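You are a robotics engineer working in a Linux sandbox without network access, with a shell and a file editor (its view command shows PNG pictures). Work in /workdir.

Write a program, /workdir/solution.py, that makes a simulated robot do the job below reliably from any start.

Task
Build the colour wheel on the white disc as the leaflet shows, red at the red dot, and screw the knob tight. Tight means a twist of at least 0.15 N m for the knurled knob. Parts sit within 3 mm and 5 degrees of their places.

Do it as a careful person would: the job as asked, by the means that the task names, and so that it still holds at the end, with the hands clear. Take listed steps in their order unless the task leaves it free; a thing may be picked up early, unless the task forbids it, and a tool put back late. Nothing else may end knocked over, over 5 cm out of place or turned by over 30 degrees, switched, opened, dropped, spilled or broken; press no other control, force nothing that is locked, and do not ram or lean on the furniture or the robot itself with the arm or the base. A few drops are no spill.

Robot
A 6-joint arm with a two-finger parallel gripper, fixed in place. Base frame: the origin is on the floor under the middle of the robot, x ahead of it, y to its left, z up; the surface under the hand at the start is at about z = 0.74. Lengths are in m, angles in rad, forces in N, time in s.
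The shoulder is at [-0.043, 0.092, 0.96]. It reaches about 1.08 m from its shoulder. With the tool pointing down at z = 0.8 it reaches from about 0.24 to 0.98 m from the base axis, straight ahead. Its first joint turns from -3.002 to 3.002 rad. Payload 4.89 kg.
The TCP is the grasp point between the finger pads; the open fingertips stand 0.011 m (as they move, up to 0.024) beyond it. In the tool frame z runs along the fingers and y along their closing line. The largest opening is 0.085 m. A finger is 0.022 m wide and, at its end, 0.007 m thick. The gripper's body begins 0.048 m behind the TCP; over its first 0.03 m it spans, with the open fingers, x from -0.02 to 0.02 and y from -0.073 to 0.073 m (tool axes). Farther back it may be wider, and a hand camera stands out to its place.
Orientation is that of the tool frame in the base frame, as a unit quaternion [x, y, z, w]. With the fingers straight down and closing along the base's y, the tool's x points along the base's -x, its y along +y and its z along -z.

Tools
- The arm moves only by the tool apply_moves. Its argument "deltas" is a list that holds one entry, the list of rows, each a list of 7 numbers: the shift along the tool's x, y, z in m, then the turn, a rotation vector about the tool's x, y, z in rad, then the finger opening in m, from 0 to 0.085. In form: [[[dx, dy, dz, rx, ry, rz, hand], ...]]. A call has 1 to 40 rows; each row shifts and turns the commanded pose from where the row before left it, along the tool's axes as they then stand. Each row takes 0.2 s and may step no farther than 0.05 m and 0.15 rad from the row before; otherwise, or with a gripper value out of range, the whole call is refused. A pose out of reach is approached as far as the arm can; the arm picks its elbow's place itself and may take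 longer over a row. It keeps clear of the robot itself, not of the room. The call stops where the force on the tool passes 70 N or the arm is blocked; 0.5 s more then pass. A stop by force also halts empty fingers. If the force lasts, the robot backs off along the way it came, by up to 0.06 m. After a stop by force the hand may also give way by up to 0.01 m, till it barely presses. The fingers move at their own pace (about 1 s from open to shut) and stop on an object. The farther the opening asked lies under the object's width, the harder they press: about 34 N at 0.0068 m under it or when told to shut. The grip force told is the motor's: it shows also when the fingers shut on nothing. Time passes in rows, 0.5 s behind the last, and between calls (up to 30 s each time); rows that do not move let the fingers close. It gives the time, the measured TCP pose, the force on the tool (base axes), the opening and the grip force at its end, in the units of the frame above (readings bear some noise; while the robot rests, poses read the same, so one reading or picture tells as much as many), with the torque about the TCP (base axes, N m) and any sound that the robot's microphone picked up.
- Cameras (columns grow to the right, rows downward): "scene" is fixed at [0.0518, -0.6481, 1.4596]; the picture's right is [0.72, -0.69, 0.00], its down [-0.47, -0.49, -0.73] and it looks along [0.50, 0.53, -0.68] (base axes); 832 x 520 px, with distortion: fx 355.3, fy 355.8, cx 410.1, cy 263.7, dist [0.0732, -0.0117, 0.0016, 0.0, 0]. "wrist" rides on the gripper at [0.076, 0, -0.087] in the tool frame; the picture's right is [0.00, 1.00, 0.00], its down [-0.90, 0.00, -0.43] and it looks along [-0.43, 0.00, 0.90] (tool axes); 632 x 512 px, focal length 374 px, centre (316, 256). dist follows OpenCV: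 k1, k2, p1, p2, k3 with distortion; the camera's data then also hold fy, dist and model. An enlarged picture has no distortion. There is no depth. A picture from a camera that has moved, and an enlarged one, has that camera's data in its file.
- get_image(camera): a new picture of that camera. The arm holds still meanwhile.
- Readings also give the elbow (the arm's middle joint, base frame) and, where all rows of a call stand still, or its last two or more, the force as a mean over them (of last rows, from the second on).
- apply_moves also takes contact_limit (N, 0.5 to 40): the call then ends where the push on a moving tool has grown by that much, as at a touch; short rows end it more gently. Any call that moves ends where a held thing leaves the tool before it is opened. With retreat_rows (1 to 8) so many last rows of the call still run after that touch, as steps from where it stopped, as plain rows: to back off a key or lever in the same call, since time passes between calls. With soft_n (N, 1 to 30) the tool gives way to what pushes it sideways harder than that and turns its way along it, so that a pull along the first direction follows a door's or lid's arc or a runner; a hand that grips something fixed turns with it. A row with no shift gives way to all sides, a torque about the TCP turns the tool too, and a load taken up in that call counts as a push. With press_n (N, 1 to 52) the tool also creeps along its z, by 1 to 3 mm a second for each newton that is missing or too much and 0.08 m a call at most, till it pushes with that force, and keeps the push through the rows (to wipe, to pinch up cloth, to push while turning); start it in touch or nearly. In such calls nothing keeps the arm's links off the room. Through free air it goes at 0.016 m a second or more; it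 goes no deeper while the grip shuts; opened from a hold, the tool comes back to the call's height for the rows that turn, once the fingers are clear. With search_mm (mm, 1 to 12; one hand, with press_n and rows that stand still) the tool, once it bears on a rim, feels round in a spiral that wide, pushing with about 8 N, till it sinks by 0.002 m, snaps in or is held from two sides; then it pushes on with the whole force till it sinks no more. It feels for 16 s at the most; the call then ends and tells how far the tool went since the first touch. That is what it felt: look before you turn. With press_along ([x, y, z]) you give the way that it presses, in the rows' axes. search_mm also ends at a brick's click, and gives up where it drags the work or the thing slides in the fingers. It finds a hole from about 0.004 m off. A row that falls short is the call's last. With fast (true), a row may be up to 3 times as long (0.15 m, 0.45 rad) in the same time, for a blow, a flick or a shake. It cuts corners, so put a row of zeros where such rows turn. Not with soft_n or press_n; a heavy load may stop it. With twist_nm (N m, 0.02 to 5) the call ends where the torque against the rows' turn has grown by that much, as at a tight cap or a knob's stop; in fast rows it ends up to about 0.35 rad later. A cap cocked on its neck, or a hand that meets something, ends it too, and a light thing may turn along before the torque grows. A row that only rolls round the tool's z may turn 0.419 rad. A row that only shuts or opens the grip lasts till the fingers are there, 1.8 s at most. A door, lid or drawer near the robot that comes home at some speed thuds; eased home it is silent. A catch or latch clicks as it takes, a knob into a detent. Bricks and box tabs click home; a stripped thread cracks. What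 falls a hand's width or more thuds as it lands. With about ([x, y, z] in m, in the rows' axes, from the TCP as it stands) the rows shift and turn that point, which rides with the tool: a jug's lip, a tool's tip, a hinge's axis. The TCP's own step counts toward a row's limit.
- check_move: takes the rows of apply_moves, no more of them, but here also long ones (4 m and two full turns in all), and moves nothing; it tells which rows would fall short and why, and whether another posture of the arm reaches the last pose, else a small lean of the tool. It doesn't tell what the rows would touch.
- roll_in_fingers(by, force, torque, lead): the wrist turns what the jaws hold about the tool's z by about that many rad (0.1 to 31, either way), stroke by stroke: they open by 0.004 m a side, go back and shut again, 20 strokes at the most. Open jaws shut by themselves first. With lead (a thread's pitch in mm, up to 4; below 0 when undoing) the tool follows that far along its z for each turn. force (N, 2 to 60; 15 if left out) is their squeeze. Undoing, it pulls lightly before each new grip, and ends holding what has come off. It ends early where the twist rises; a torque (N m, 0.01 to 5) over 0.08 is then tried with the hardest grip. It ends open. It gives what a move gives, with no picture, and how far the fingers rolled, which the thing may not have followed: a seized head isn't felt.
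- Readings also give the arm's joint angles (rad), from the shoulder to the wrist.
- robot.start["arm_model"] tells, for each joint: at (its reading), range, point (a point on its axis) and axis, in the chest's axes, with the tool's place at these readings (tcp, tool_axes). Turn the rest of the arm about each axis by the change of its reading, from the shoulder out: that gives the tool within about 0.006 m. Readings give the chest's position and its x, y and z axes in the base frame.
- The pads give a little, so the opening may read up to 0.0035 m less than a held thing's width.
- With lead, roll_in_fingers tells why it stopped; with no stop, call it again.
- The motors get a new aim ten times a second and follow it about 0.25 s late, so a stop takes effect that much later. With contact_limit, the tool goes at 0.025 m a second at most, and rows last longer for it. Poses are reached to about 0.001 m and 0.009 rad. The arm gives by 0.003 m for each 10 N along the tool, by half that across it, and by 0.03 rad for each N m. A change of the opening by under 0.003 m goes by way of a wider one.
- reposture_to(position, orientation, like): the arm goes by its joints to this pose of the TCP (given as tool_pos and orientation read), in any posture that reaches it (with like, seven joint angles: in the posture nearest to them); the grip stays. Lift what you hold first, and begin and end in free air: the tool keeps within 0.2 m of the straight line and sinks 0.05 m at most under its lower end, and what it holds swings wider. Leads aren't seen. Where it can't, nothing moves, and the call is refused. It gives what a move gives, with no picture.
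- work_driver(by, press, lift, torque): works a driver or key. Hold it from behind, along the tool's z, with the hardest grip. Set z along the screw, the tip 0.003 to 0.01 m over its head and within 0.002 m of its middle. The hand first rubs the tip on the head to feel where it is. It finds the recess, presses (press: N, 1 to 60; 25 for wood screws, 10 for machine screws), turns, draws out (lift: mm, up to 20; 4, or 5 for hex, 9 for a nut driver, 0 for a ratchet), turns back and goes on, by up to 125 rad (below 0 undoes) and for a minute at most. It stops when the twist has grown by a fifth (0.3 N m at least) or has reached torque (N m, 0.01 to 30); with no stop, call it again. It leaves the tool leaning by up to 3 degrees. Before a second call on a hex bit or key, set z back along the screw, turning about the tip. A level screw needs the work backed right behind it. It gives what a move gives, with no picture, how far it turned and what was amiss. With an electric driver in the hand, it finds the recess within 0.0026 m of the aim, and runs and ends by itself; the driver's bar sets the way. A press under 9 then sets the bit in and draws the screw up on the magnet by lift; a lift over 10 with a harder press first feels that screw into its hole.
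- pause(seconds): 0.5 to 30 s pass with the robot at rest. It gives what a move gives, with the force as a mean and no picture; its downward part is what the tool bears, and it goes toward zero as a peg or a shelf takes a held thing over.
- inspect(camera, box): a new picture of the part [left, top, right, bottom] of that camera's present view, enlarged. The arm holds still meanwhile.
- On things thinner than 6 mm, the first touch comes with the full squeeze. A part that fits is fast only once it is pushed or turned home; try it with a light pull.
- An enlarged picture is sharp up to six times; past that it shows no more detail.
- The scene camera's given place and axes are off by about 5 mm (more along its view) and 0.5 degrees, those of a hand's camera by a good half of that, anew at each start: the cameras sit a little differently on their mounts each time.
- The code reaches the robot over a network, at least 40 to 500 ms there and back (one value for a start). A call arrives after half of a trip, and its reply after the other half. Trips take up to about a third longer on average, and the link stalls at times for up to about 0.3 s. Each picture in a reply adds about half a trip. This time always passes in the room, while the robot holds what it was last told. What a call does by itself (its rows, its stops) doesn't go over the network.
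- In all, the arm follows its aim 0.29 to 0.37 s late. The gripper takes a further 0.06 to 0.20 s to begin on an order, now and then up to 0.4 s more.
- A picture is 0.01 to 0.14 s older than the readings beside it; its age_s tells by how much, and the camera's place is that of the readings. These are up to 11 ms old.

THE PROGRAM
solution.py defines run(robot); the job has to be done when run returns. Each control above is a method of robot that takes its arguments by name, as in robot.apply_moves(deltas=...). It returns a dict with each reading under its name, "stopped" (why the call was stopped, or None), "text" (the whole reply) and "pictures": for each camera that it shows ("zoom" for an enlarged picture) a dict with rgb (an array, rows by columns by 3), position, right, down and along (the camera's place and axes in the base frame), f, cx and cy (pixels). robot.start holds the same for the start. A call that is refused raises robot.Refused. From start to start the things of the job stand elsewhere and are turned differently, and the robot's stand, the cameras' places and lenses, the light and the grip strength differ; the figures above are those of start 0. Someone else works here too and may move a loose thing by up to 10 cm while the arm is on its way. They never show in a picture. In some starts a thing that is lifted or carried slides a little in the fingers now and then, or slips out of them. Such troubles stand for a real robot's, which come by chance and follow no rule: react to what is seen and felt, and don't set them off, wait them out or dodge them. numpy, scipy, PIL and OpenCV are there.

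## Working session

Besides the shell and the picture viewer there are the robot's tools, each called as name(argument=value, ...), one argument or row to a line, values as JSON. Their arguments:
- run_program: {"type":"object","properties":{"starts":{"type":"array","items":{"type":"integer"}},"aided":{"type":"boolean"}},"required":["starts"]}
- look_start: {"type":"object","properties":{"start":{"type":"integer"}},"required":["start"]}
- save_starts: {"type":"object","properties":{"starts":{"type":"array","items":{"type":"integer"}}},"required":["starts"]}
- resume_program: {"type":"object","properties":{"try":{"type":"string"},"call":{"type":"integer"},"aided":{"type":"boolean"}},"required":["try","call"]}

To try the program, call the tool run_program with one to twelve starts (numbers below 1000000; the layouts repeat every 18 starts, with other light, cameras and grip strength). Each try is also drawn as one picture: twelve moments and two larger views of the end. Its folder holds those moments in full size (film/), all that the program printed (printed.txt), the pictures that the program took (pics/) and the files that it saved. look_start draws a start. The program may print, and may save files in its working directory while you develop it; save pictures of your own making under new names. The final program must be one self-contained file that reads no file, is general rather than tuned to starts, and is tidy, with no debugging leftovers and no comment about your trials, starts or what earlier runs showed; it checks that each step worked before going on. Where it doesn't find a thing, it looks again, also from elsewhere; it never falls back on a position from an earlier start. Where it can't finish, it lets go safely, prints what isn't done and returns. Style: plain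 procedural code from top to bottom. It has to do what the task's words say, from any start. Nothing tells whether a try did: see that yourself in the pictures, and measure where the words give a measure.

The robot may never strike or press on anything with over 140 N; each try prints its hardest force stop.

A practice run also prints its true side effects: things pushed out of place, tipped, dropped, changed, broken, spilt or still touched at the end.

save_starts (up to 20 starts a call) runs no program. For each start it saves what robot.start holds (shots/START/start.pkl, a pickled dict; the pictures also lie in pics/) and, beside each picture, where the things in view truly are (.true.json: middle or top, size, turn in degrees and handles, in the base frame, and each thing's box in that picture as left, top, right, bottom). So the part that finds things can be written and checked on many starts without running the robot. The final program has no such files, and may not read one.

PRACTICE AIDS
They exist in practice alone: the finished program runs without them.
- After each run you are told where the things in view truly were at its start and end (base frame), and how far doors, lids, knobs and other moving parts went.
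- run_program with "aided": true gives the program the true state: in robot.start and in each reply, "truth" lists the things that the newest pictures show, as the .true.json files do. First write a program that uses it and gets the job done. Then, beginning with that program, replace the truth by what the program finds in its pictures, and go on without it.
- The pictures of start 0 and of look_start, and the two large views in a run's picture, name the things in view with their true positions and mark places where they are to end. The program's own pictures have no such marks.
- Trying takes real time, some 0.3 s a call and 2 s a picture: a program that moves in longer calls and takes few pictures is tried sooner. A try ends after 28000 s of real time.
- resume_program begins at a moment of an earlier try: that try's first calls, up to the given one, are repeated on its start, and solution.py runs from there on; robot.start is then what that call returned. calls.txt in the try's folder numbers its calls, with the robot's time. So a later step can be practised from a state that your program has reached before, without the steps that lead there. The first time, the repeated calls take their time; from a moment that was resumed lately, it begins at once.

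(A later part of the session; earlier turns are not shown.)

View /workdir/dev/m0.png

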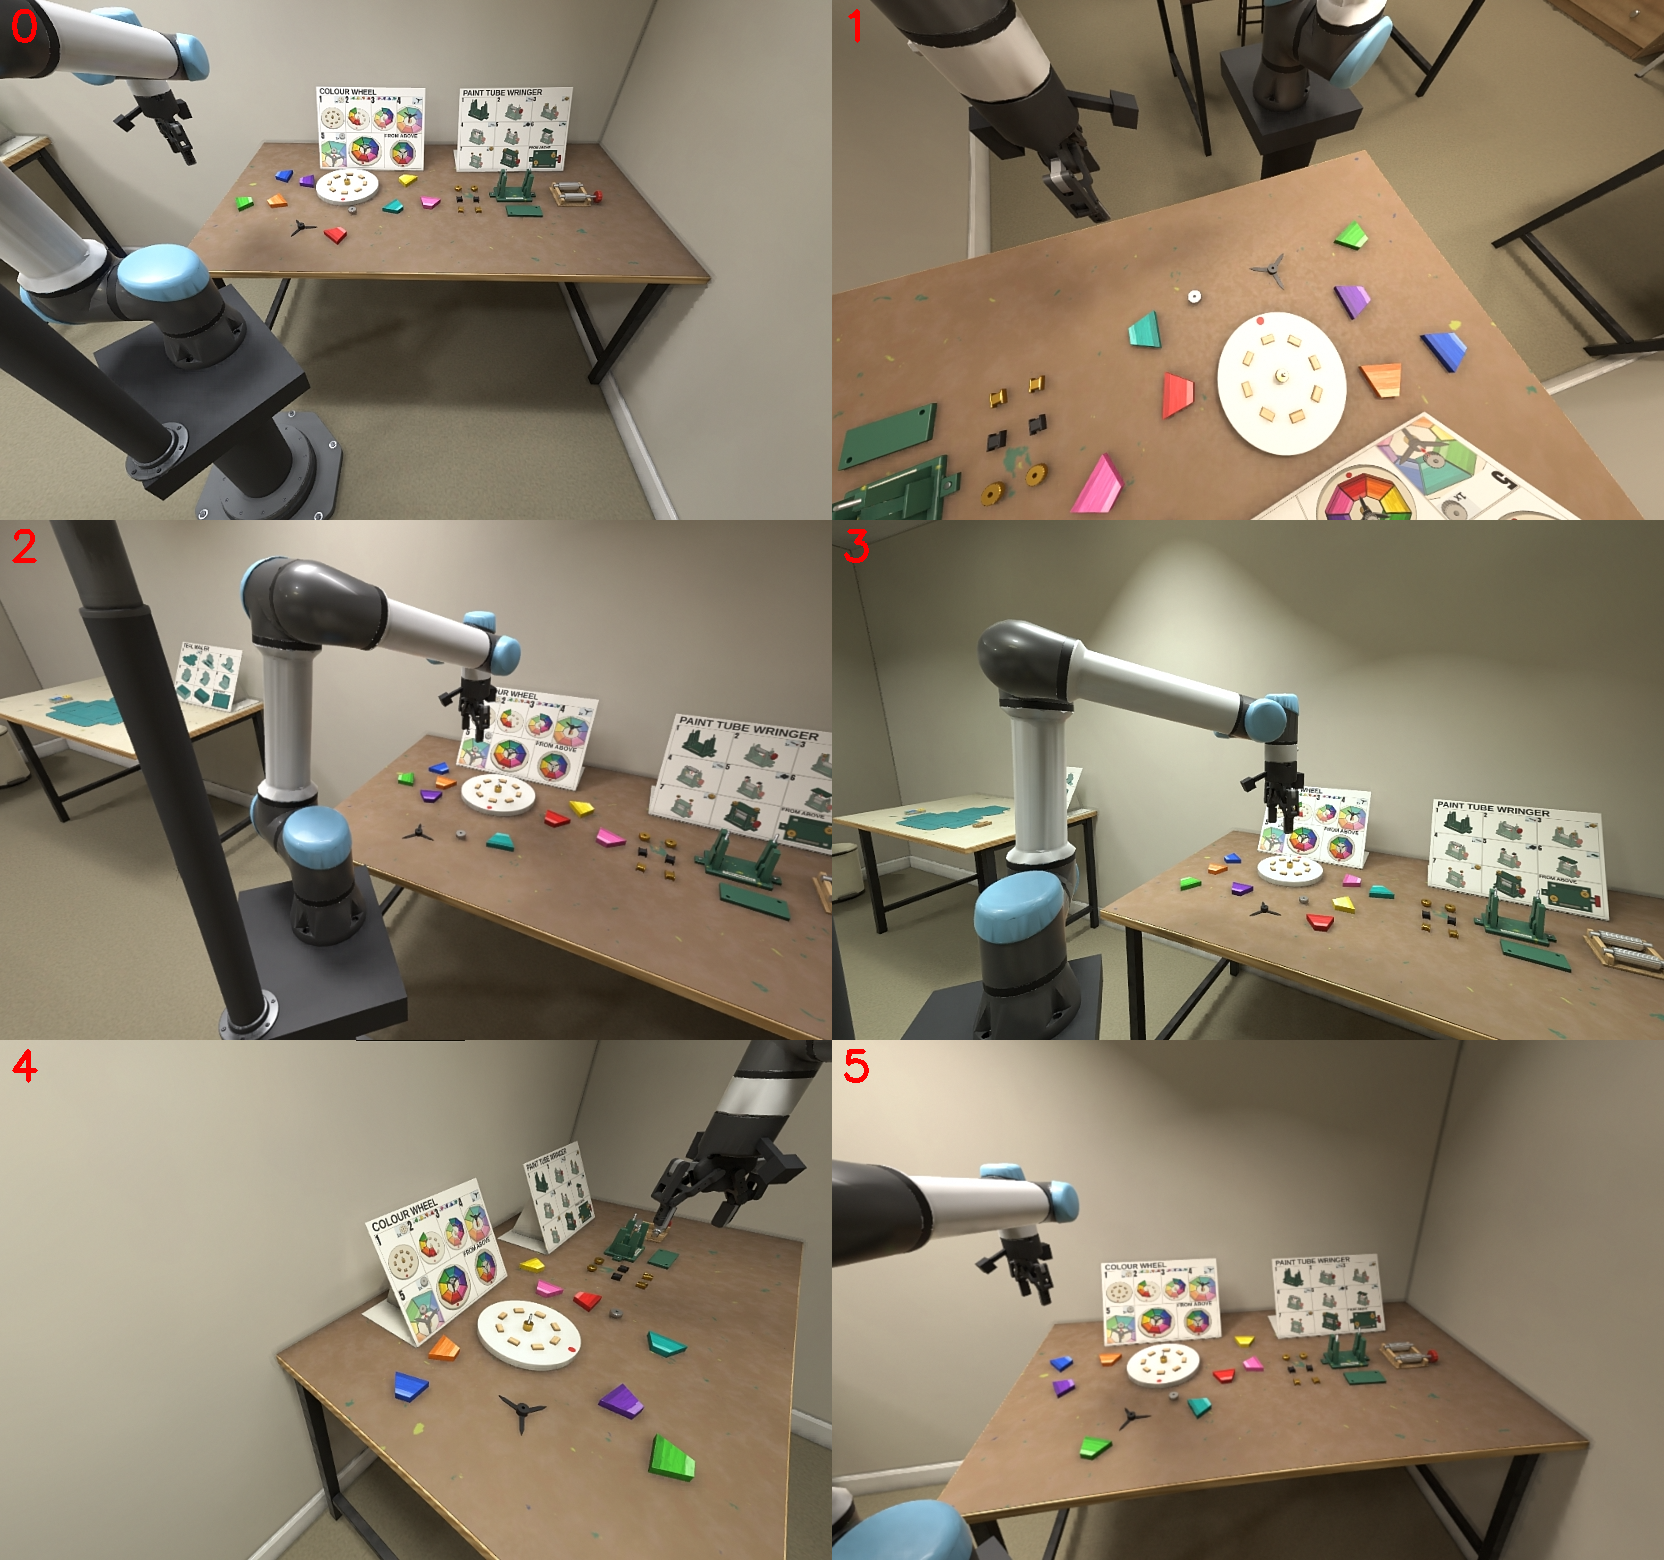

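View /workdir/dev/m1.png

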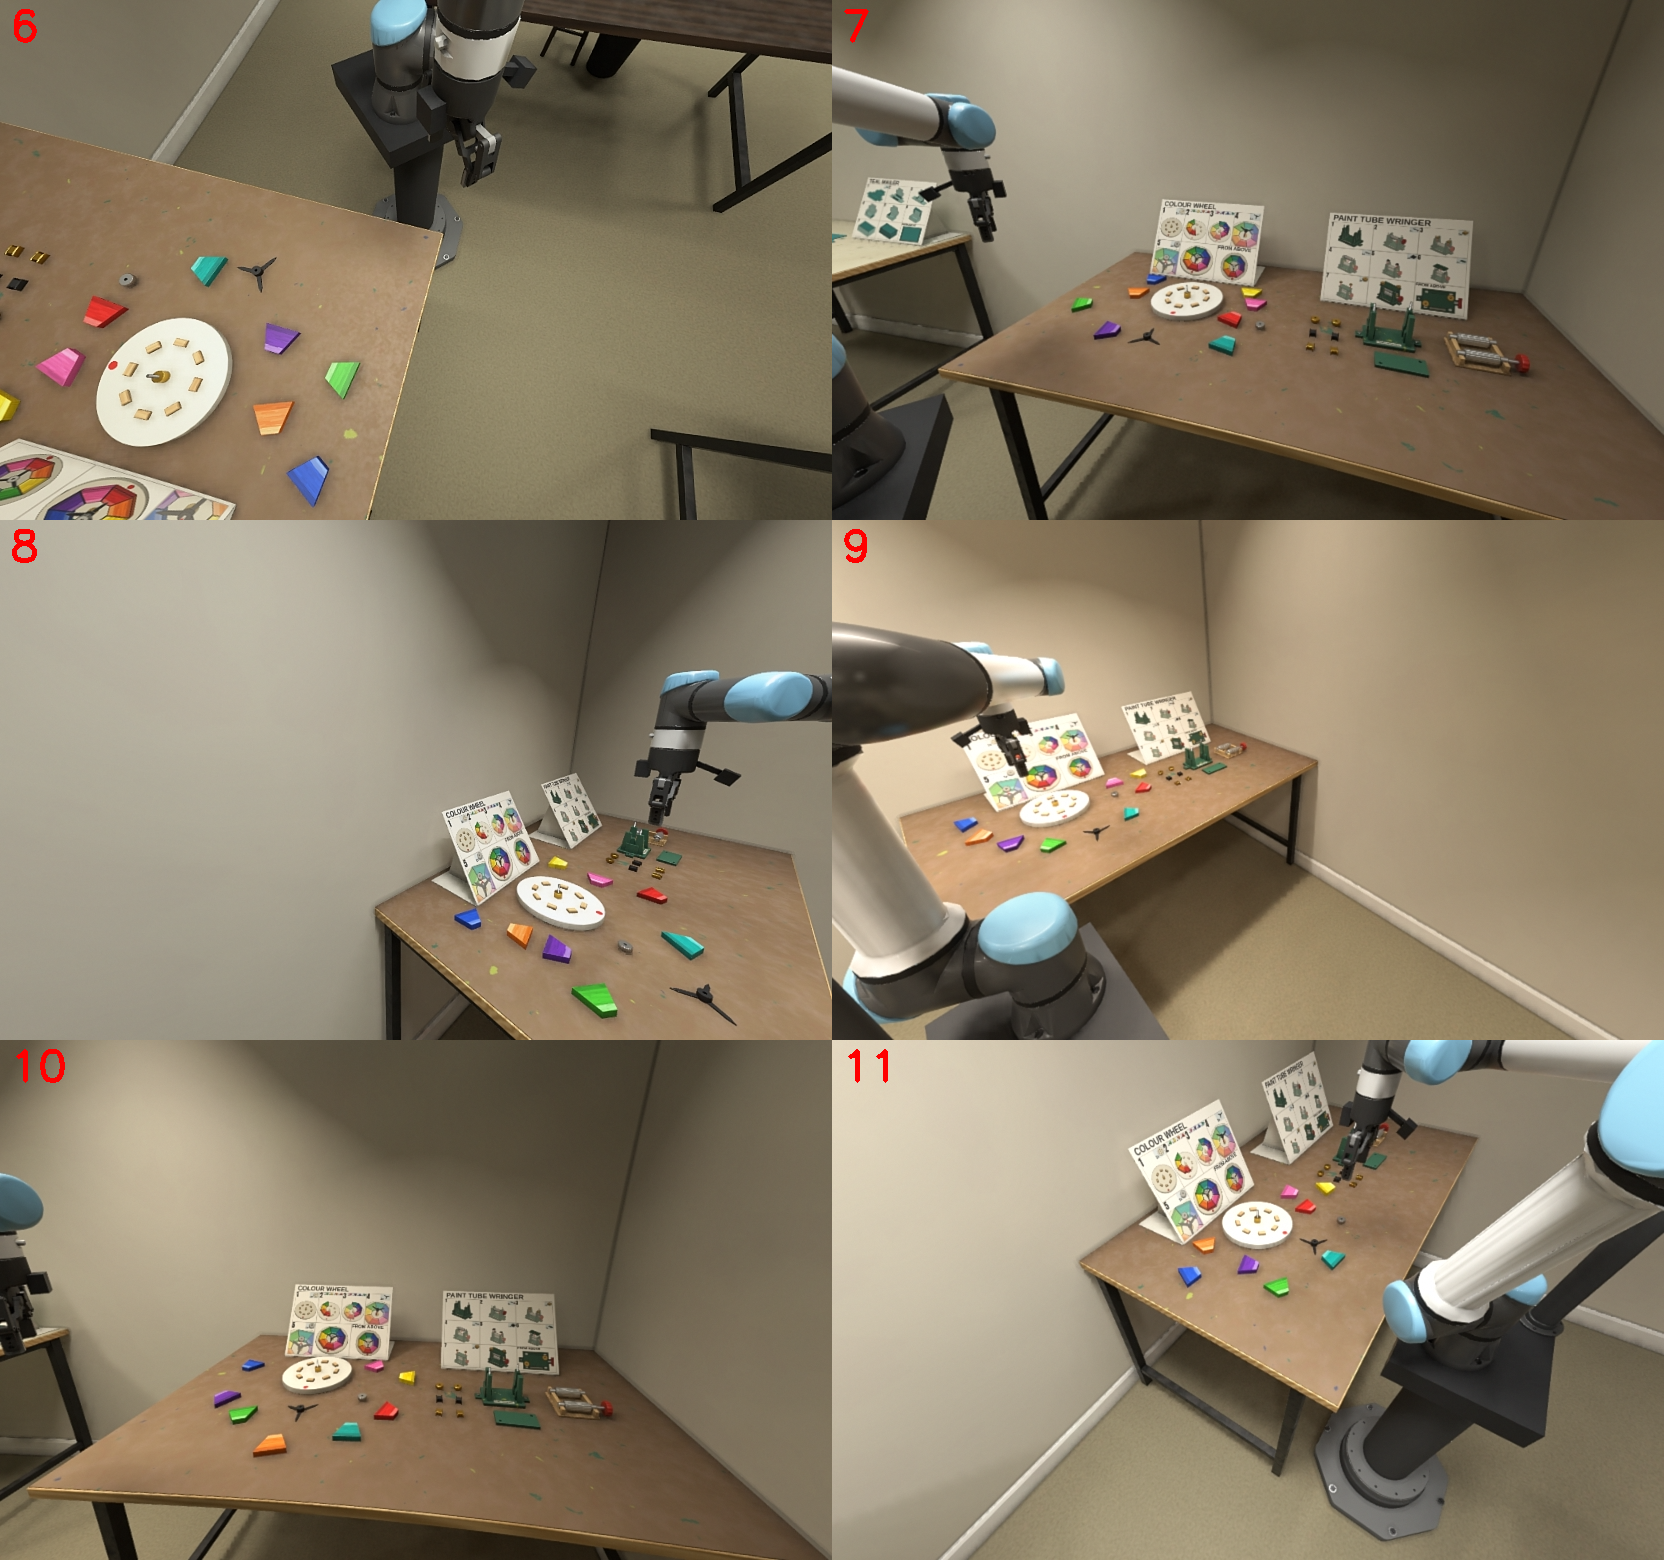

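View /workdir/dev/m2.png

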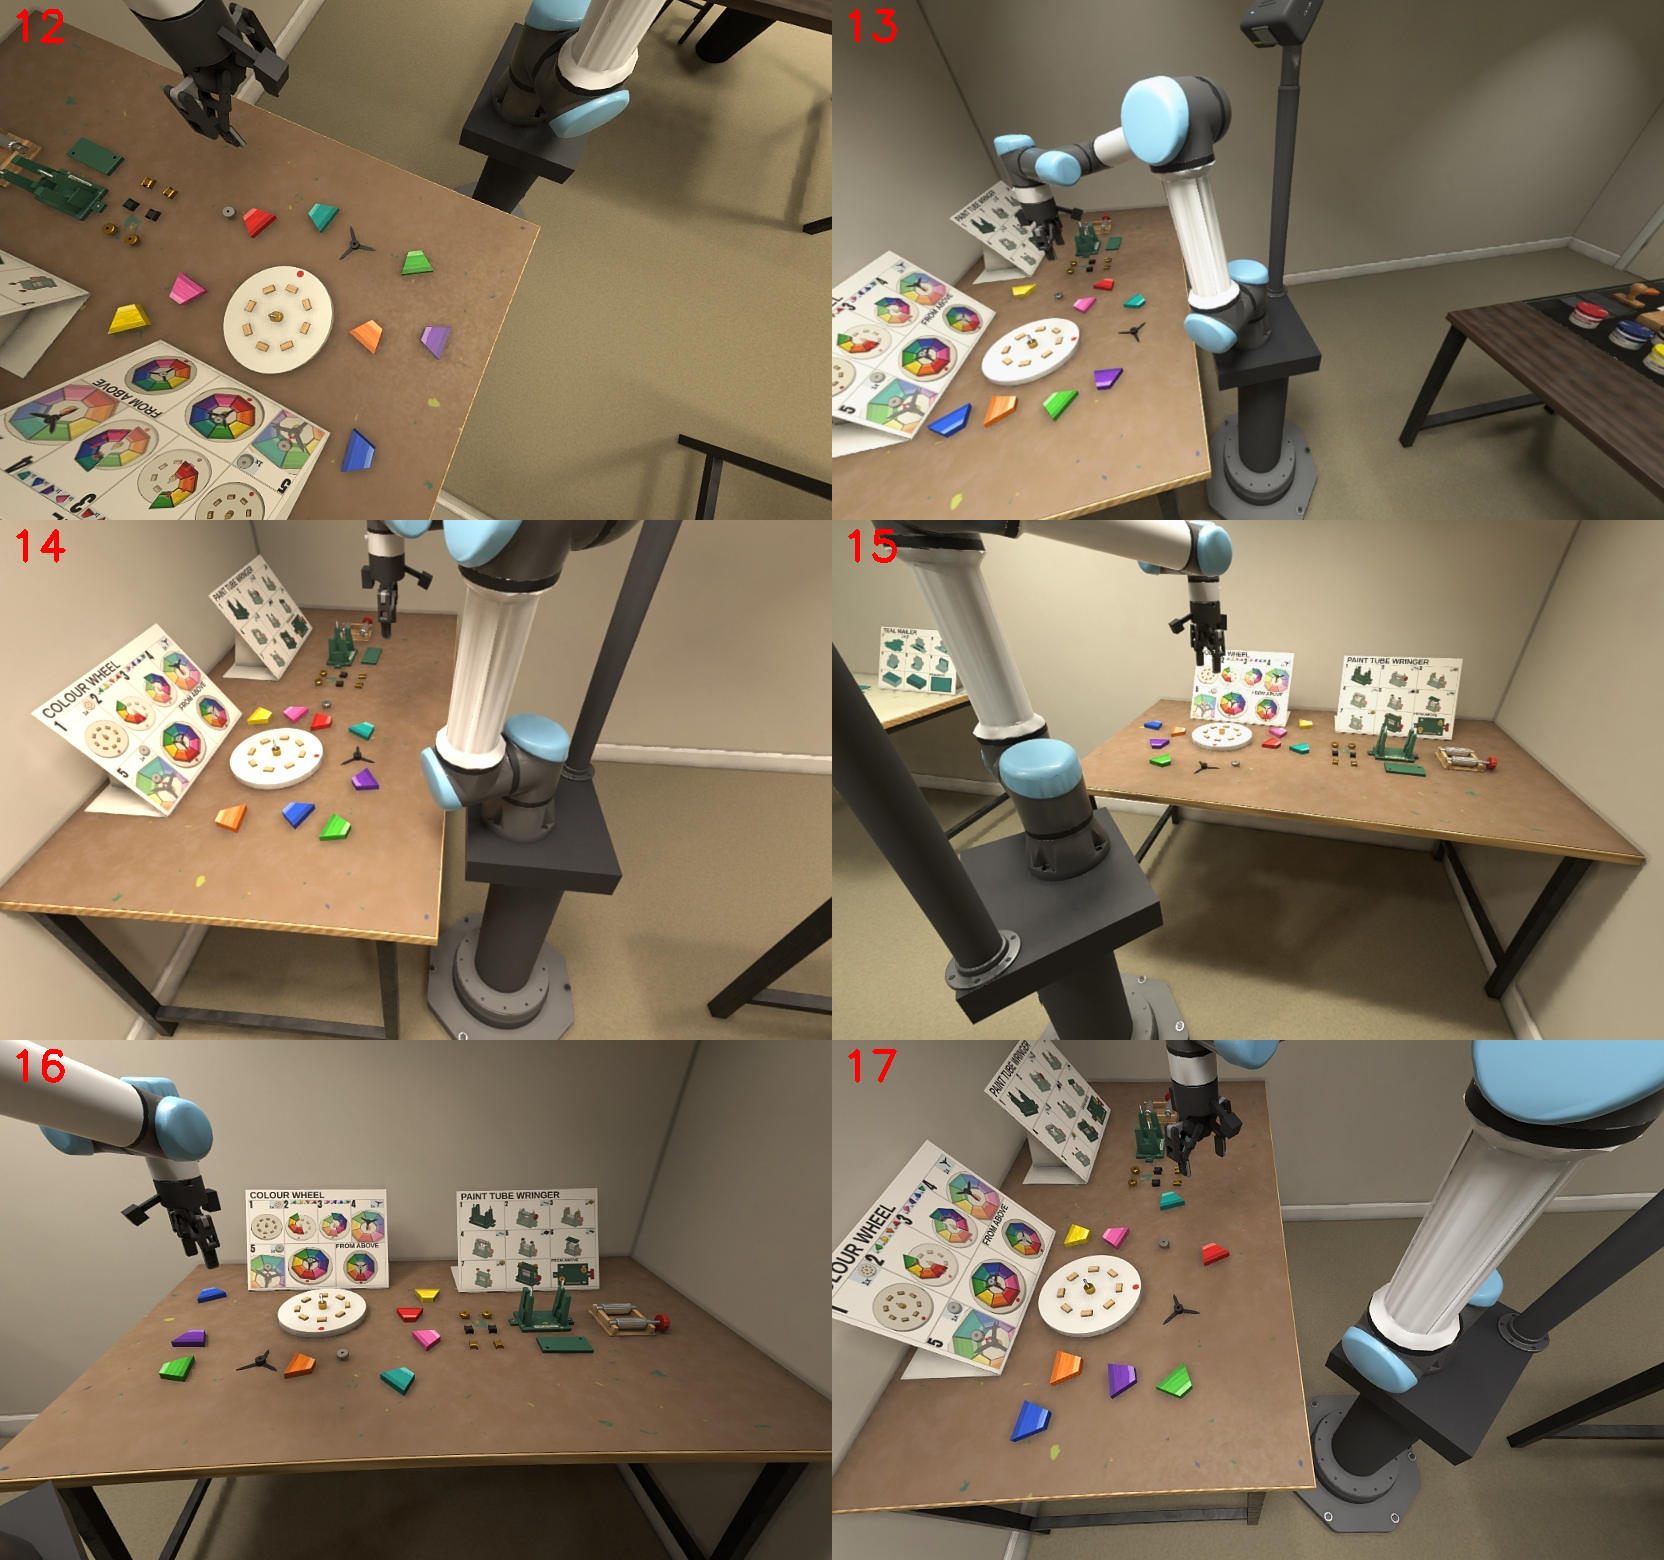

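```bash
cd /workdir; cat > dev/base.py <<'E'
import numpy as np, cv2, pickle
from scipy.spatial.transform import Rotation as Rot
def pose(r): return np.array(r['tool_pos']), Rot.from_quat(r['orientation']).as_matrix()
def down(yaw, tilt=0):
    # yaw: direction of the tool's -x
    c,s=np.cos(yaw),np.sin(yaw)
    R=np.array([[-c,-s,0],[-s,c,0],[0,0,-1.]])
    return R@Rot.from_rotvec([0,-tilt,0]).as_matrix()
def rows_to(p0,R0,p1,R1,hand,step=0.045,ang=0.14):
    rv=Rot.from_matrix(R0.T@R1).as_rotvec()
    n=max(1,int(np.ceil(max(np.linalg.norm(p1-p0)/step,np.linalg.norm(rv)/ang))))
    rows=[];R=R0
    for i in range(n):
        rows.append([*map(float,R.T@(p1-p0)/n),*map(float,rv/n),float(hand)]); R=R@Rot.from_rotvec(rv/n).as_matrix()
    return rows
class S: pass
def go(robot,p,R,hand,step=0.045,**k):
    p0,R0=pose(S.r); rows=rows_to(p0,R0,np.array(p,float),R,hand,step)
    for i in range(0,len(rows),40):
        S.r=robot.apply_moves(deltas=[rows[i:i+40]],**k)
    p1,R1=pose(S.r)
    print('go',np.round(p,4),'err mm',np.round((p1-p)*1000,1),'rot',np.round(Rot.from_matrix(R1@R.T).as_rotvec(),4),S.r['stopped'],list(S.r.get('pictures',{})),S.r['time'])
    return S.r
E
cat dev/base.py > solution.py; cat >> solution.py <<'E'
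def run(robot):
    S.r=robot.start
    T={t['name']:t for t in robot.start['truth']}
    print(robot.start['truth'])
    d=np.array(T['wheel disc']['centre'])
    r=robot.inspect(camera='scene',box=[240,185,395,295]); print(r['text']); print({k:v for k,v in r['pictures']['zoom'].items() if k!='rgb'},r['pictures']['zoom']['rgb'].shape)
    yaw=np.radians(45)
    u=np.array([np.cos(yaw),np.sin(yaw),0])
    r=go(robot,[d[0]-0.05*u[0],d[1]-0.05*u[1],1.0],down(yaw,0.6),0.085); print(r['text'])
    r=robot.get_image(camera='wrist'); print(r['text'])
    r=robot.inspect(camera='wrist',box=[100,50,532,400])
    r=go(robot,[d[0],d[1],0.95],down(yaw),0.085)
    r=robot.get_image(camera='wrist')
    r=go(robot,[d[0]-.02,d[1]-.02,0.85],down(yaw),0.085)
    r=robot.get_image(camera='wrist')
    for n in ['three-armed pointer','knurled knob','orange colour block']:
        c=np.array(T[n]['centre'])
        go(robot,[c[0],c[1],0.87],down(yaw),0.085)
        go(robot,[c[0],c[1],0.79],down(yaw),0.085)
        r=robot.get_image(camera='wrist')
        go(robot,[c[0],c[1],0.87],down(yaw),0.085)
    print(S.r['text'])
E
```

```text
(no output)
```

run_program(
  starts=[16],
  aided=true,
)

```text
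start 16: the program ran to its end; ended at 18 s after 20 calls; force stops 0; side effects: none; picture: runs/003_start16/film.png
truly, at the start (base frame, m): wheel disc middle [0.743, 0.299, 0.773], turned -39.0 degrees; red colour block middle [0.891, 0.117, 0.748], turned -47.0 degrees; orange colour block middle [0.572, 0.145, 0.748], turned 37.0 degrees; yellow colour block middle [1.007, 0.151, 0.748], turned -48.0 degrees; green colour block middle [0.386, 0.335, 0.748], turned -128.0 degrees; teal colour block middle [0.687, -0.047, 0.748], turned 87.0 degrees; blue colour block middle [0.587, 0.625, 0.748], turned 165.0 degrees; purple colour block middle [0.46, 0.431, 0.748], turned 132.0 degrees; pink colour block middle [0.84, 0.008, 0.748], turned 70.0 degrees; three-armed pointer middle [0.531, 0.238, 0.747], turned 130.0 degrees; knurled knob middle [0.656, 0.109, 0.748], turned -5.0 degrees
truly, at the end (base frame, m): wheel disc middle [0.743, 0.299, 0.773], turned -39.0 degrees; red colour block middle [0.891, 0.117, 0.748], turned -47.0 degrees; orange colour block middle [0.572, 0.145, 0.748], turned 37.0 degrees; yellow colour block middle [1.007, 0.151, 0.748], turned -48.0 degrees; green colour block middle [0.386, 0.335, 0.748], turned -128.0 degrees; teal colour block middle [0.687, -0.047, 0.748], turned 87.0 degrees; blue colour block middle [0.587, 0.625, 0.748], turned 165.0 degrees; purple colour block middle [0.46, 0.431, 0.748], turned 132.0 degrees; pink colour block middle [0.84, 0.008, 0.748], turned 70.0 degrees; three-armed pointer middle [0.531, 0.238, 0.747], turned 130.0 degrees; knurled knob middle [0.656, 0.109, 0.748], turned -5.0 degrees; brass spacer middle [0.894, -0.088, 0.746], turned -50.0 degrees; pressure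 block middle [0.94, -0.042, 0.747], turned -41.0 degrees
0.238, 0.747], 'size': [0.09, 0.078, 0.014], 'yaw': 130.0, 'tilt': 0, 'foot_top_z': [0.74, 0.754]}, {'name': 'knurled knob', 'centre': [0.656, 0.109, 0.748], 'size': [0.028, 0.028, 0.016], 'yaw': -5.0, 'tilt': 0, 'foot_top_z': [0.74, 0.756]}]
4.72 times; it has an f, cx and cy of its own
{'position': array([ 0.2223, -0.4979,  1.3002]), 'right': array([ 0.6793, -0.7339,  0.    ]), 'down': array([-0.3657, -0.3385, -0.867 ]), 'along': array([ 0.6363,  0.589 , -0.4983]), 'f': 1880.8, 'cx': 848.3, 'cy': 370.6, 'age_s': 0.041} (518, 832, 3)
go [0.7076 0.2636 1.    ] err mm [ 2.  -1.4  0.6] rot [-0.0033  0.0004  0.0026] None [] 2.3
time: 2.3
tool_pos: [0.7096, 0.2622, 1.0006]
orientation: [-0.367, 0.882, 0.112, 0.272]
ft_force: [0.2, 0.7, 0.8]
ft_torque: [-0.01, 0.01, 0.03]
width: 0.0854
grasp_force: 0.1
joint angles: [0.058, 0.333, 0.0, 1.791, 2.594, 1.187, -0.639]
elbow: [0.1976, 0.0179, 1.3615]
joints allow a turn about the tool's z of: [3.665, -2.269]
chest position: [-0.0, -0.0001, 0.9601]
chest axes: [[1.0, -0.0001, 0.0], [0.0001, 1.0, 0.0], [0.0, 0.0, 1.0]]
taken
go [0.743 0.299 0.95 ] err mm [-0.8  2.1 -1.3] rot [0.0018 0.0008 0.0005] None [] 4.4
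go [0.723 0.279 0.85 ] err mm [-0.9  0.3 -1.2] rot [ 0.0026 -0.0011  0.0005] None [] 5.9
go [0.531 0.238 0.87 ] err mm [-1.4  2.6  3.4] rot [ 0.0031 -0.0074  0.0005] None [] 7.8
go [0.531 0.238 0.79 ] err mm [-1.4 -2.8 -2.2] rot [-0.0086  0.0051  0.0005] None [] 8.9
go [0.531 0.238 0.87 ] err mm [ 0.7  2.8 -1.4] rot [0.0048 0.0041 0.0005] None [] 10.2
go [0.656 0.109 0.87 ] err mm [ 0.4 -3.   3.5] rot [ 0.0029  0.0034 -0.0077] None [] 11.9
go [0.656 0.109 0.79 ] err mm [-0.7 -1.6 -1.1] rot [-0.0003 -0.0045  0.0005] None [] 13.0
go [0.656 0.109 0.87 ] err mm [-0.4  0.8  0.6] rot [-0.0018 -0.0008  0.0005] None [] 14.3
go [0.572 0.145 0.87 ] err mm [ 0.5 -0.8 -1.5] rot [-0.0018 -0.0008  0.0005] None [] 15.6
go [0.572 0.145 0.79 ] err mm [ 0.9 -4.6  1.7] rot [0.0011 0.0026 0.0005] None [] 16.7
go [0.572 0.145 0.87 ] err mm [-2.   5.7 -1. ] rot [-0.0018 -0.0008  0.0005] None [] 18.0
time: 18.0
tool_pos: [0.57, 0.1507, 0.869]
orientation: [-0.383, 0.924, -0.001, 0.0]
ft_force: [-0.4, 0.0, -0.3]
ft_torque: [-0.01, 0.0, -0.01]
width: 0.0854
grasp_force: 0.1
joint angles: [0.033, 0.283, 0.0, 2.004, 2.286, 1.573, -0.752]
elbow: [0.1767, 0.0127, 1.3689]
joints allow a turn about the tool's z of: [3.665, -2.269]
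chest position: [-0.0001, -0.0001, 0.9601]
chest axes: [[1.0, 0.0, 0.0001], [0.0, 1.0, 0.0], [-0.0001, 0.0, 1.0]]
```

```bash
cd /workdir/runs/003_start16; ls . pics; cat calls.txt | cut -c1-200
```

```text
.:
calls.txt
film
film.png
pics
printed.txt
solution.py

pics:
000_scene.json
000_scene.png
000_wrist.json
000_wrist.png
001_zoom.json
001_zoom.png
003_wrist.json
003_wrist.png
004_zoom.json
004_zoom.png
006_wrist.json
006_wrist.png
009_wrist.json
009_wrist.png
012_wrist.json
012_wrist.png
017_wrist.json
017_wrist.png
021_wrist.json
021_wrist.png
1 0.1 s inspect
2 2.3 s apply_moves
3 2.4 s get_image
4 2.6 s inspect
5 4.4 s apply_moves
6 4.5 s get_image
7 5.9 s apply_moves
8 6.0 s get_image
9 7.8 s apply_moves
10 8.9 s apply_moves
11 9.0 s get_image
12 10.2 s apply_moves
13 11.9 s apply_moves
14 13.0 s apply_moves
15 13.1 s get_image
16 14.3 s apply_moves
17 15.6 s apply_moves
18 16.7 s apply_moves
19 16.8 s get_image
20 18.0 s apply_moves
```

View /workdir/runs/003_start16/pics/001_zoom.png

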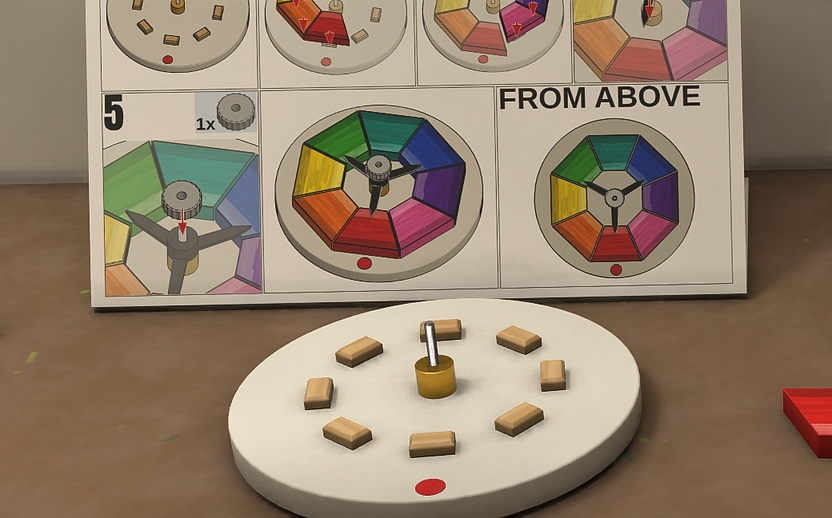

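```bash
cd /workdir; cat > dev/mm.py <<'E'
import sys,cv2,numpy as np
out=sys.argv[1]; nc=int(sys.argv[2]); w=int(sys.argv[3]); fs=sys.argv[4:]
ims=[]
for f in fs:
    im=cv2.imread(f); h=int(w*0.81); sc=min(w/im.shape[1],h/im.shape[0]); im=cv2.resize(im,None,fx=sc,fy=sc,interpolation=cv2.INTER_AREA if sc<1 else cv2.INTER_CUBIC)
    c=np.zeros((h,w,3),np.uint8); c[:im.shape[0],:im.shape[1]]=im[:h,:w]; cv2.putText(c,'/'.join(f.replace('/pics','').split('/')[-2:])[-32:],(4,14),0,0.45,(0,255,255),1); ims.append(c)
while len(ims)%nc: ims.append(ims[0]*0)
cv2.imwrite(out,np.vstack([np.hstack(ims[i:i+nc]) for i in range(0,len(ims),nc)]))
E
cd runs/003_start16/pics; python3 ../../../dev/mm.py /workdir/dev/a.png 3 632 003_wrist.png 006_wrist.png 009_wrist.png 012_wrist.png 017_wrist.png 021_wrist.png
```

```text
(no output)
```

View /workdir/dev/a.png

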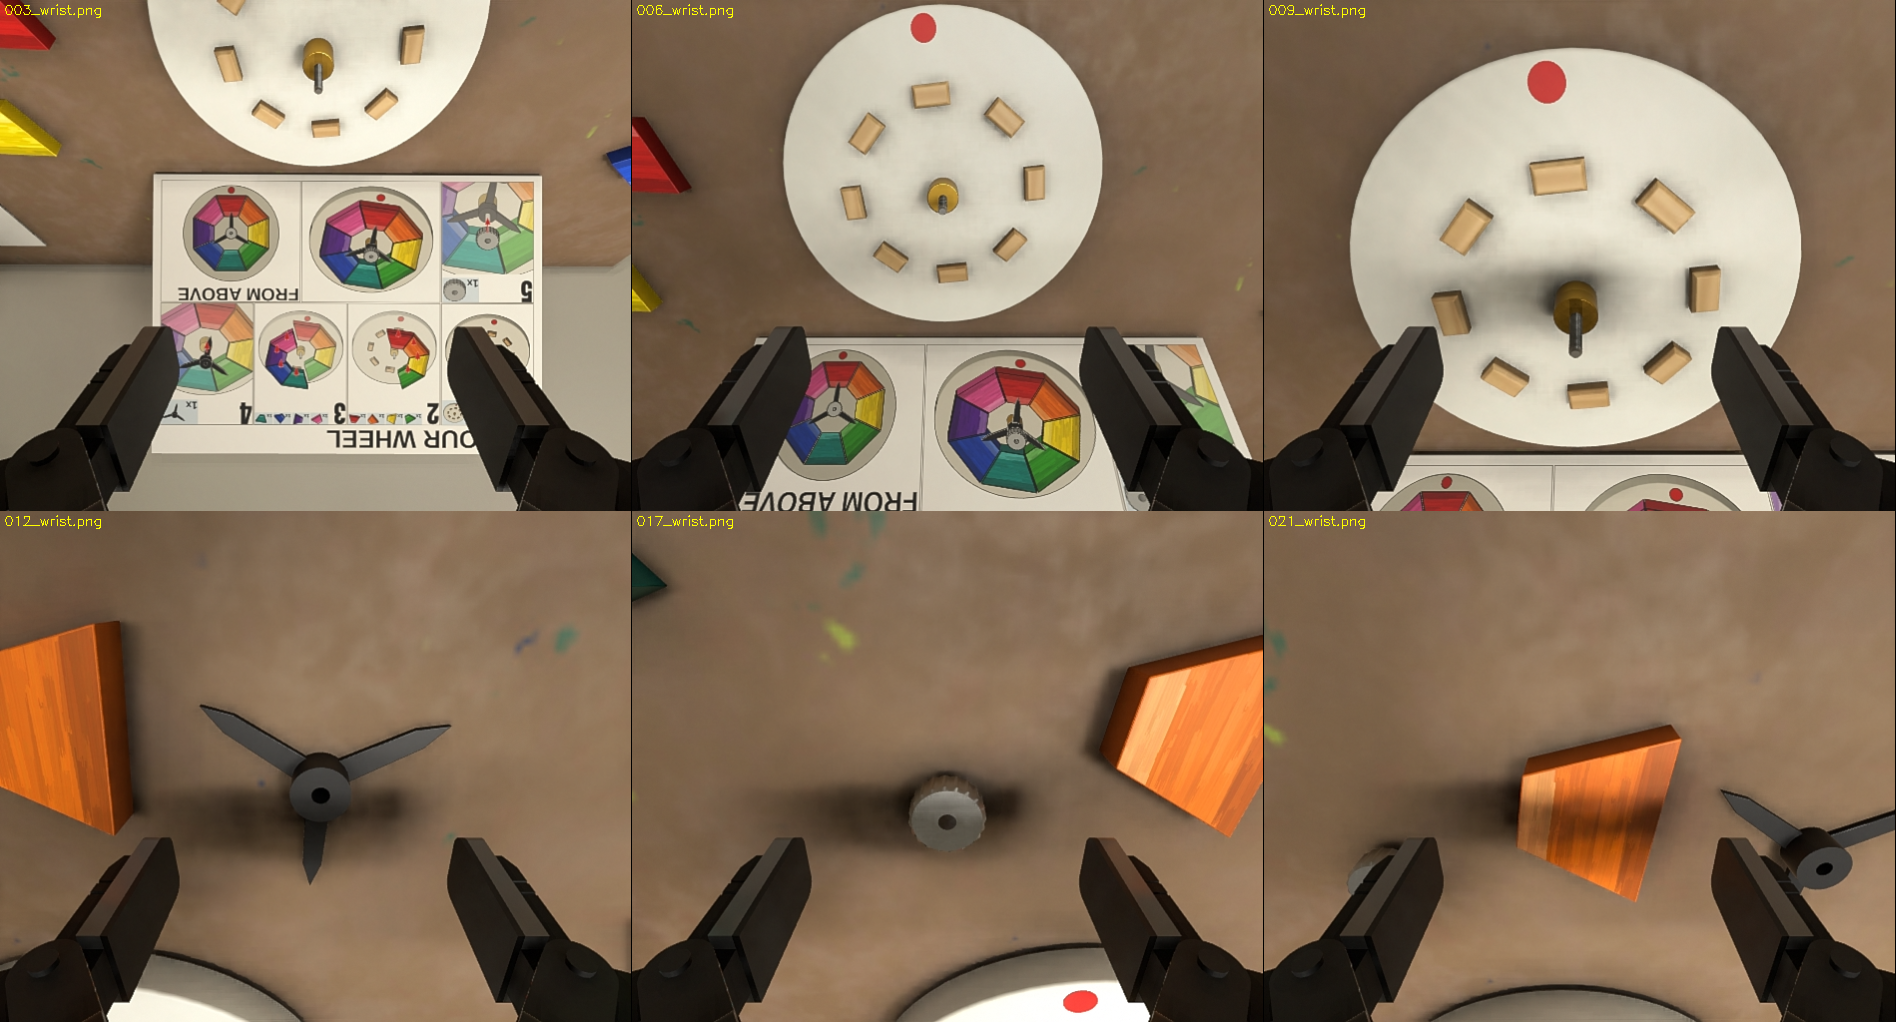

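```bash
cd /workdir; python3 - <<'E'
import json,pickle,numpy as np
for s in (2,13):
    for c in('scene','wrist'):
        for t in json.load(open(f'shots/{s}/pics/000_{c}.true.json'))['things']:
            if 'colour block' not in t['name']: print(s,t)
for s in range(0,18,4):
    d=pickle.load(open(f'shots/{s}/start.pkl','rb')); m=d['arm_model']; P=np.array(m['point'])
    print(P[0],P[1],np.linalg.norm(np.diff(P,axis=0),axis=1).round(4),np.linalg.norm(P[-1]-m['tcp']),m['range'])
E
cat > dev/base.py <<'E'
import numpy as np, cv2, pickle
from scipy.spatial.transform import Rotation as Rot
def pose(r): return np.array(r['tool_pos']), Rot.from_quat(r['orientation']).as_matrix()
def down(yaw, tilt=0):
    c,s=np.cos(yaw),np.sin(yaw)
    R=np.array([[-c,-s,0],[-s,c,0],[0,0,-1.]])
    return R@Rot.from_rotvec([0,-tilt,0]).as_matrix()
def rows_to(p0,R0,p1,R1,hand,step=0.045,ang=0.14):
    rv=Rot.from_matrix(R0.T@R1).as_rotvec()
    n=max(1,int(np.ceil(max(np.linalg.norm(p1-p0)/step,np.linalg.norm(rv)/ang))))
    rows=[];R=R0
    for i in range(n):
        rows.append([*map(float,R.T@(p1-p0)/n),*map(float,rv/n),float(hand)]); R=R@Rot.from_rotvec(rv/n).as_matrix()
    return rows
class S: log=[]
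def init(robot):
    S.r=robot.start; S.p,S.R=pose(S.r)
def rep(tag=''):
    p1,R1=pose(S.r)
    print(tag,np.round(S.p,4),'err',np.round((p1-S.p)*1000,1),'rot',np.round(1000*Rot.from_matrix(R1@S.R.T).as_rotvec(),1),S.r['stopped'],'t',S.r['time'],'F',S.r['ft_force'],'w',S.r['width'],S.r['grasp_force'])
def go(robot,p,R,hand,step=0.045,still=0,**k):
    p=np.array(p,float)
    rows=rows_to(S.p,S.R,p,R,hand,step)+[[0,0,0,0,0,0,hand]]*still
    for i in range(0,len(rows),40):
        S.r=robot.apply_moves(deltas=[rows[i:i+40]],**k)
    S.p,S.R=p,R
    rep('go')
    if S.r['stopped']: S.p,S.R=pose(S.r)
    return S.r
def snap(robot,tag,box=None,camera='wrist'):
    r=robot.inspect(camera=camera,box=box) if box else robot.get_image(camera=camera)
    pic=r['pictures']['zoom' if box else camera]
    S.log.append(dict(tag=tag,pic=pic,r={k:v for k,v in S.r.items() if k!='pictures'},keys=list(r)))
    return pic
def dump(): pickle.dump(S.log,open('log.pkl','wb'))
E
cat dev/base.py > solution.py; cat >> solution.py <<'E'
def run(robot):
    init(robot)
    T={t['name']:t for t in robot.start['truth']}
    d=np.array(T['wheel disc']['centre'])
    snap(robot,'leaf',[240,185,395,245],'scene')
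    print(S.log[-1]['keys'])
    for yaw,z,back in [(45,.93,0.0),(135,.9,0.01),(-45,.9,0.01),(-120,.87,0),(0,.85,0),(90,.85,0.0)]:
        yaw=np.radians(yaw); u=np.array([np.cos(yaw),np.sin(yaw),0])
        go(robot,[d[0]-back*u[0],d[1]-back*u[1],z],down(yaw),0.085)
        for i in range(2):
            S.r=robot.pause(seconds=0.5); rep('  pause')
        snap(robot,'disc')
    snap(robot,'stud',[256,250,376,370])
    yaw=np.radians(45)
    go(robot,[.62,.34,.86],down(yaw),0.085)
    # small steps
    for dx in (0.0005,0.0005,0.0005,0.0005,-0.0005,-0.0005,-0.0005,-0.0005):
        go(robot,S.p+[dx,dx,0],S.R,0.085,still=1)
    go(robot,[.56,.36,.80],down(yaw),0.085)
    for w in (0.085,0.064,0.052,0.028,0.02,0.0):
        go(robot,[.56,.36,.785],down(yaw),w,still=5)
        snap(robot,'fingers')
        r=go(robot,[.56,.36,.745],down(yaw),w,step=0.002,contact_limit=2.0); print(r['text'] if w==0.085 else '', r['tool_pos'])
        S.r=robot.pause(seconds=0.5); rep('  pause')
    go(robot,[.56,.36,.85],down(yaw),0.085,still=3)
    print(robot.check_move(deltas=[[[-0.4,0,0,0,0,0,0.085]]]))
    print(robot.check_move(deltas=[[[-0.2,0,0,0,0,0,0.085]]]))
    dump()
E
```

```text
2 {'name': 'wheel disc', 'centre': [0.646, 0.397, 0.773], 'size': [0.232, 0.232, 0.066], 'yaw': -41.0, 'tilt': 0, 'foot_top_z': [0.74, 0.806], 'box': [461, 254, 535, 297]}
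2 {'name': 'three-armed pointer', 'centre': [0.347, 0.294, 0.747], 'size': [0.09, 0.078, 0.014], 'yaw': 156.0, 'tilt': 0, 'foot_top_z': [0.74, 0.754], 'box': [402, 303, 433, 321]}
2 {'name': 'knurled knob', 'centre': [0.45, 0.233, 0.748], 'size': [0.028, 0.028, 0.016], 'yaw': 94.0, 'tilt': 0, 'foot_top_z': [0.74, 0.756], 'box': [456, 310, 466, 319]}
2 {'name': 'leaflet', 'centre': [0.819, 0.565, 0.873], 'size': [0.42, 0.193, 0.265], 'yaw': -45.0, 'tilt': 0, 'foot_top_z': [0.74, 1.005], 'box': [456, 166, 599, 272]}
2 {'name': 'wheel disc', 'centre': [0.646, 0.397, 0.773], 'size': [0.232, 0.232, 0.066], 'yaw': -41.0, 'tilt': 0, 'foot_top_z': [0.74, 0.806], 'box': [271, 191, 492, 385]}
2 {'name': 'three-armed pointer', 'centre': [0.347, 0.294, 0.747], 'size': [0.09, 0.078, 0.014], 'yaw': 156.0, 'tilt': 0, 'foot_top_z': [0.74, 0.754]}
2 {'name': 'knurled knob', 'centre': [0.45, 0.233, 0.748], 'size': [0.028, 0.028, 0.016], 'yaw': 94.0, 'tilt': 0, 'foot_top_z': [0.74, 0.756], 'box': [187, 84, 223, 120]}
2 {'name': 'leaflet', 'centre': [0.819, 0.565, 0.873], 'size': [0.42, 0.193, 0.265], 'yaw': -45.0, 'tilt': 0, 'foot_top_z': [0.74, 1.005], 'box': [331, 258, 632, 512]}
13 {'name': 'wheel disc', 'centre': [0.66, -0.13, 0.773], 'size': [0.232, 0.232, 0.066], 'yaw': -90.0, 'tilt': 0, 'foot_top_z': [0.74, 0.806], 'box': [149, 318, 249, 386]}
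13 {'name': 'three-armed pointer', 'centre': [0.382, -0.146, 0.747], 'size': [0.09, 0.078, 0.014], 'yaw': -41.0, 'tilt': 0, 'foot_top_z': [0.74, 0.754], 'box': [285, 322, 314, 343]}
13 {'name': 'knurled knob', 'centre': [0.659, -0.383, 0.748], 'size': [0.028, 0.028, 0.016], 'yaw': -42.0, 'tilt': 0, 'foot_top_z': [0.74, 0.756], 'box': [222, 292, 231, 299]}
13 {'name': 'pressure block', 'centre': [0.585, -0.545, 0.747], 'size': [0.019, 0.024, 0.014], 'yaw': -86.0, 'tilt': 0, 'foot_top_z': [0.74, 0.754], 'box': [253, 266, 262, 273]}
13 {'name': 'brass spacer', 'centre': [0.52, -0.545, 0.746], 'size': [0.019, 0.024, 0.012], 'yaw': -95.0, 'tilt': 0, 'foot_top_z': [0.74, 0.752], 'box': [271, 265, 279, 270]}
13 {'name': 'thumb nut', 'centre': [0.655, -0.545, 0.748], 'size': [0.026, 0.026, 0.016], 'yaw': -90.0, 'tilt': 0, 'foot_top_z': [0.74, 0.756], 'box': [234, 268, 242, 274]}
13 {'name': 'leaflet', 'centre': [0.929, -0.13, 0.873], 'size': [0.42, 0.193, 0.265], 'yaw': -90.0, 'tilt': 0, 'foot_top_z': [0.74, 1.005], 'box': [-41, 251, 165, 467]}
13 {'name': 'pressure block', 'centre': [0.585, -0.605, 0.747], 'size': [0.019, 0.024, 0.014], 'yaw': -94.0, 'tilt': 0, 'foot_top_z': [0.74, 0.754], 'box': [256, 259, 264, 265]}
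13 {'name': 'wheel disc', 'centre': [0.66, -0.13, 0.773], 'size': [0.232, 0.232, 0.066], 'yaw': -90.0, 'tilt': 0, 'foot_top_z': [0.74, 0.806], 'box': [315, 153, 550, 364]}
13 {'name': 'three-armed pointer', 'centre': [0.382, -0.146, 0.747], 'size': [0.09, 0.078, 0.014], 'yaw': -41.0, 'tilt': 0, 'foot_top_z': [0.74, 0.754], 'box': [440, 0, 452, 20]}
13 {'name': 'knurled knob', 'centre': [0.659, -0.383, 0.748], 'size': [0.028, 0.028, 0.016], 'yaw': -42.0, 'tilt': 0, 'foot_top_z': [0.74, 0.756], 'box': [165, 254, 196, 283]}
13 {'name': 'pressure block', 'centre': [0.585, -0.545, 0.747], 'size': [0.019, 0.024, 0.014], 'yaw': -86.0, 'tilt': 0, 'foot_top_z': [0.74, 0.754], 'box': [0, 182, 17, 210]}
13 {'name': 'brass spacer', 'centre': [0.52, -0.545, 0.746], 'size': [0.019, 0.024, 0.012], 'yaw': -95.0, 'tilt': 0, 'foot_top_z': [0.74, 0.752]}
13 {'name': 'thumb nut', 'centre': [0.655, -0.545, 0.748], 'size': [0.026, 0.026, 0.016], 'yaw': -90.0, 'tilt': 0, 'foot_top_z': [0.74, 0.756], 'box': [3, 251, 37, 278]}
13 {'name': 'leaflet', 'centre': [0.929, -0.13, 0.873], 'size': [0.42, 0.193, 0.265], 'yaw': -90.0, 'tilt': 0, 'foot_top_z': [0.74, 1.005], 'box': [225, 389, 596, 512]}
13 {'name': 'pressure block', 'centre': [0.585, -0.605, 0.747], 'size': [0.019, 0.024, 0.014], 'yaw': -94.0, 'tilt': 0, 'foot_top_z': [0.74, 0.754]}
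[0.06 0.   0.  ] [-0.0431  0.0917  0.    ] [0.138  0.     0.4447 0.392  0.127  0.1415] 0.14200007042251778 [[-2.96706, 2.96706], [-1.65806, 1.95477], [0.0, 0.0], [0.03491, 2.86234], [-1.15192, 4.76475], [-2.96706, 2.96706], [-3.05433, 3.05433]]
[0.06 0.   0.  ] [0.0504 0.1377 0.    ] [0.138  0.     0.4447 0.392  0.127  0.1415] 0.14200000000000002 [[-2.96706, 2.96706], [-1.65806, 1.95477], [0.0, 0.0], [0.03491, 2.86234], [-1.15192, 4.76475], [-2.96706, 2.96706], [-3.05433, 3.05433]]
[0.06 0.   0.  ] [0.1494 0.1051 0.    ] [0.138  0.     0.4447 0.3919 0.127  0.1415] 0.14200003521126325 [[-2.96706, 2.96706], [-1.65806, 1.95477], [0.0, 0.0], [0.03491, 2.86234], [-1.15192, 4.76475], [-2.96706, 2.96706], [-3.05433, 3.05433]]
[0.06 0.   0.  ] [-0.03    0.1046  0.    ] [0.138  0.     0.4447 0.392  0.1269 0.1414] 0.14209999999999998 [[-2.96706, 2.96706], [-1.65806, 1.95477], [0.0, 0.0], [0.03491, 2.86234], [-1.15192, 4.76475], [-2.96706, 2.96706], [-3.05433, 3.05433]]
[0.06 0.   0.  ] [0.0132 0.1298 0.    ] [0.138  0.     0.4448 0.392  0.127  0.1414] 0.1421 [[-2.96706, 2.96706], [-1.65806, 1.95477], [0.0, 0.0], [0.03491, 2.86234], [-1.15192, 4.76475], [-2.96706, 2.96706], [-3.05433, 3.05433]]
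```

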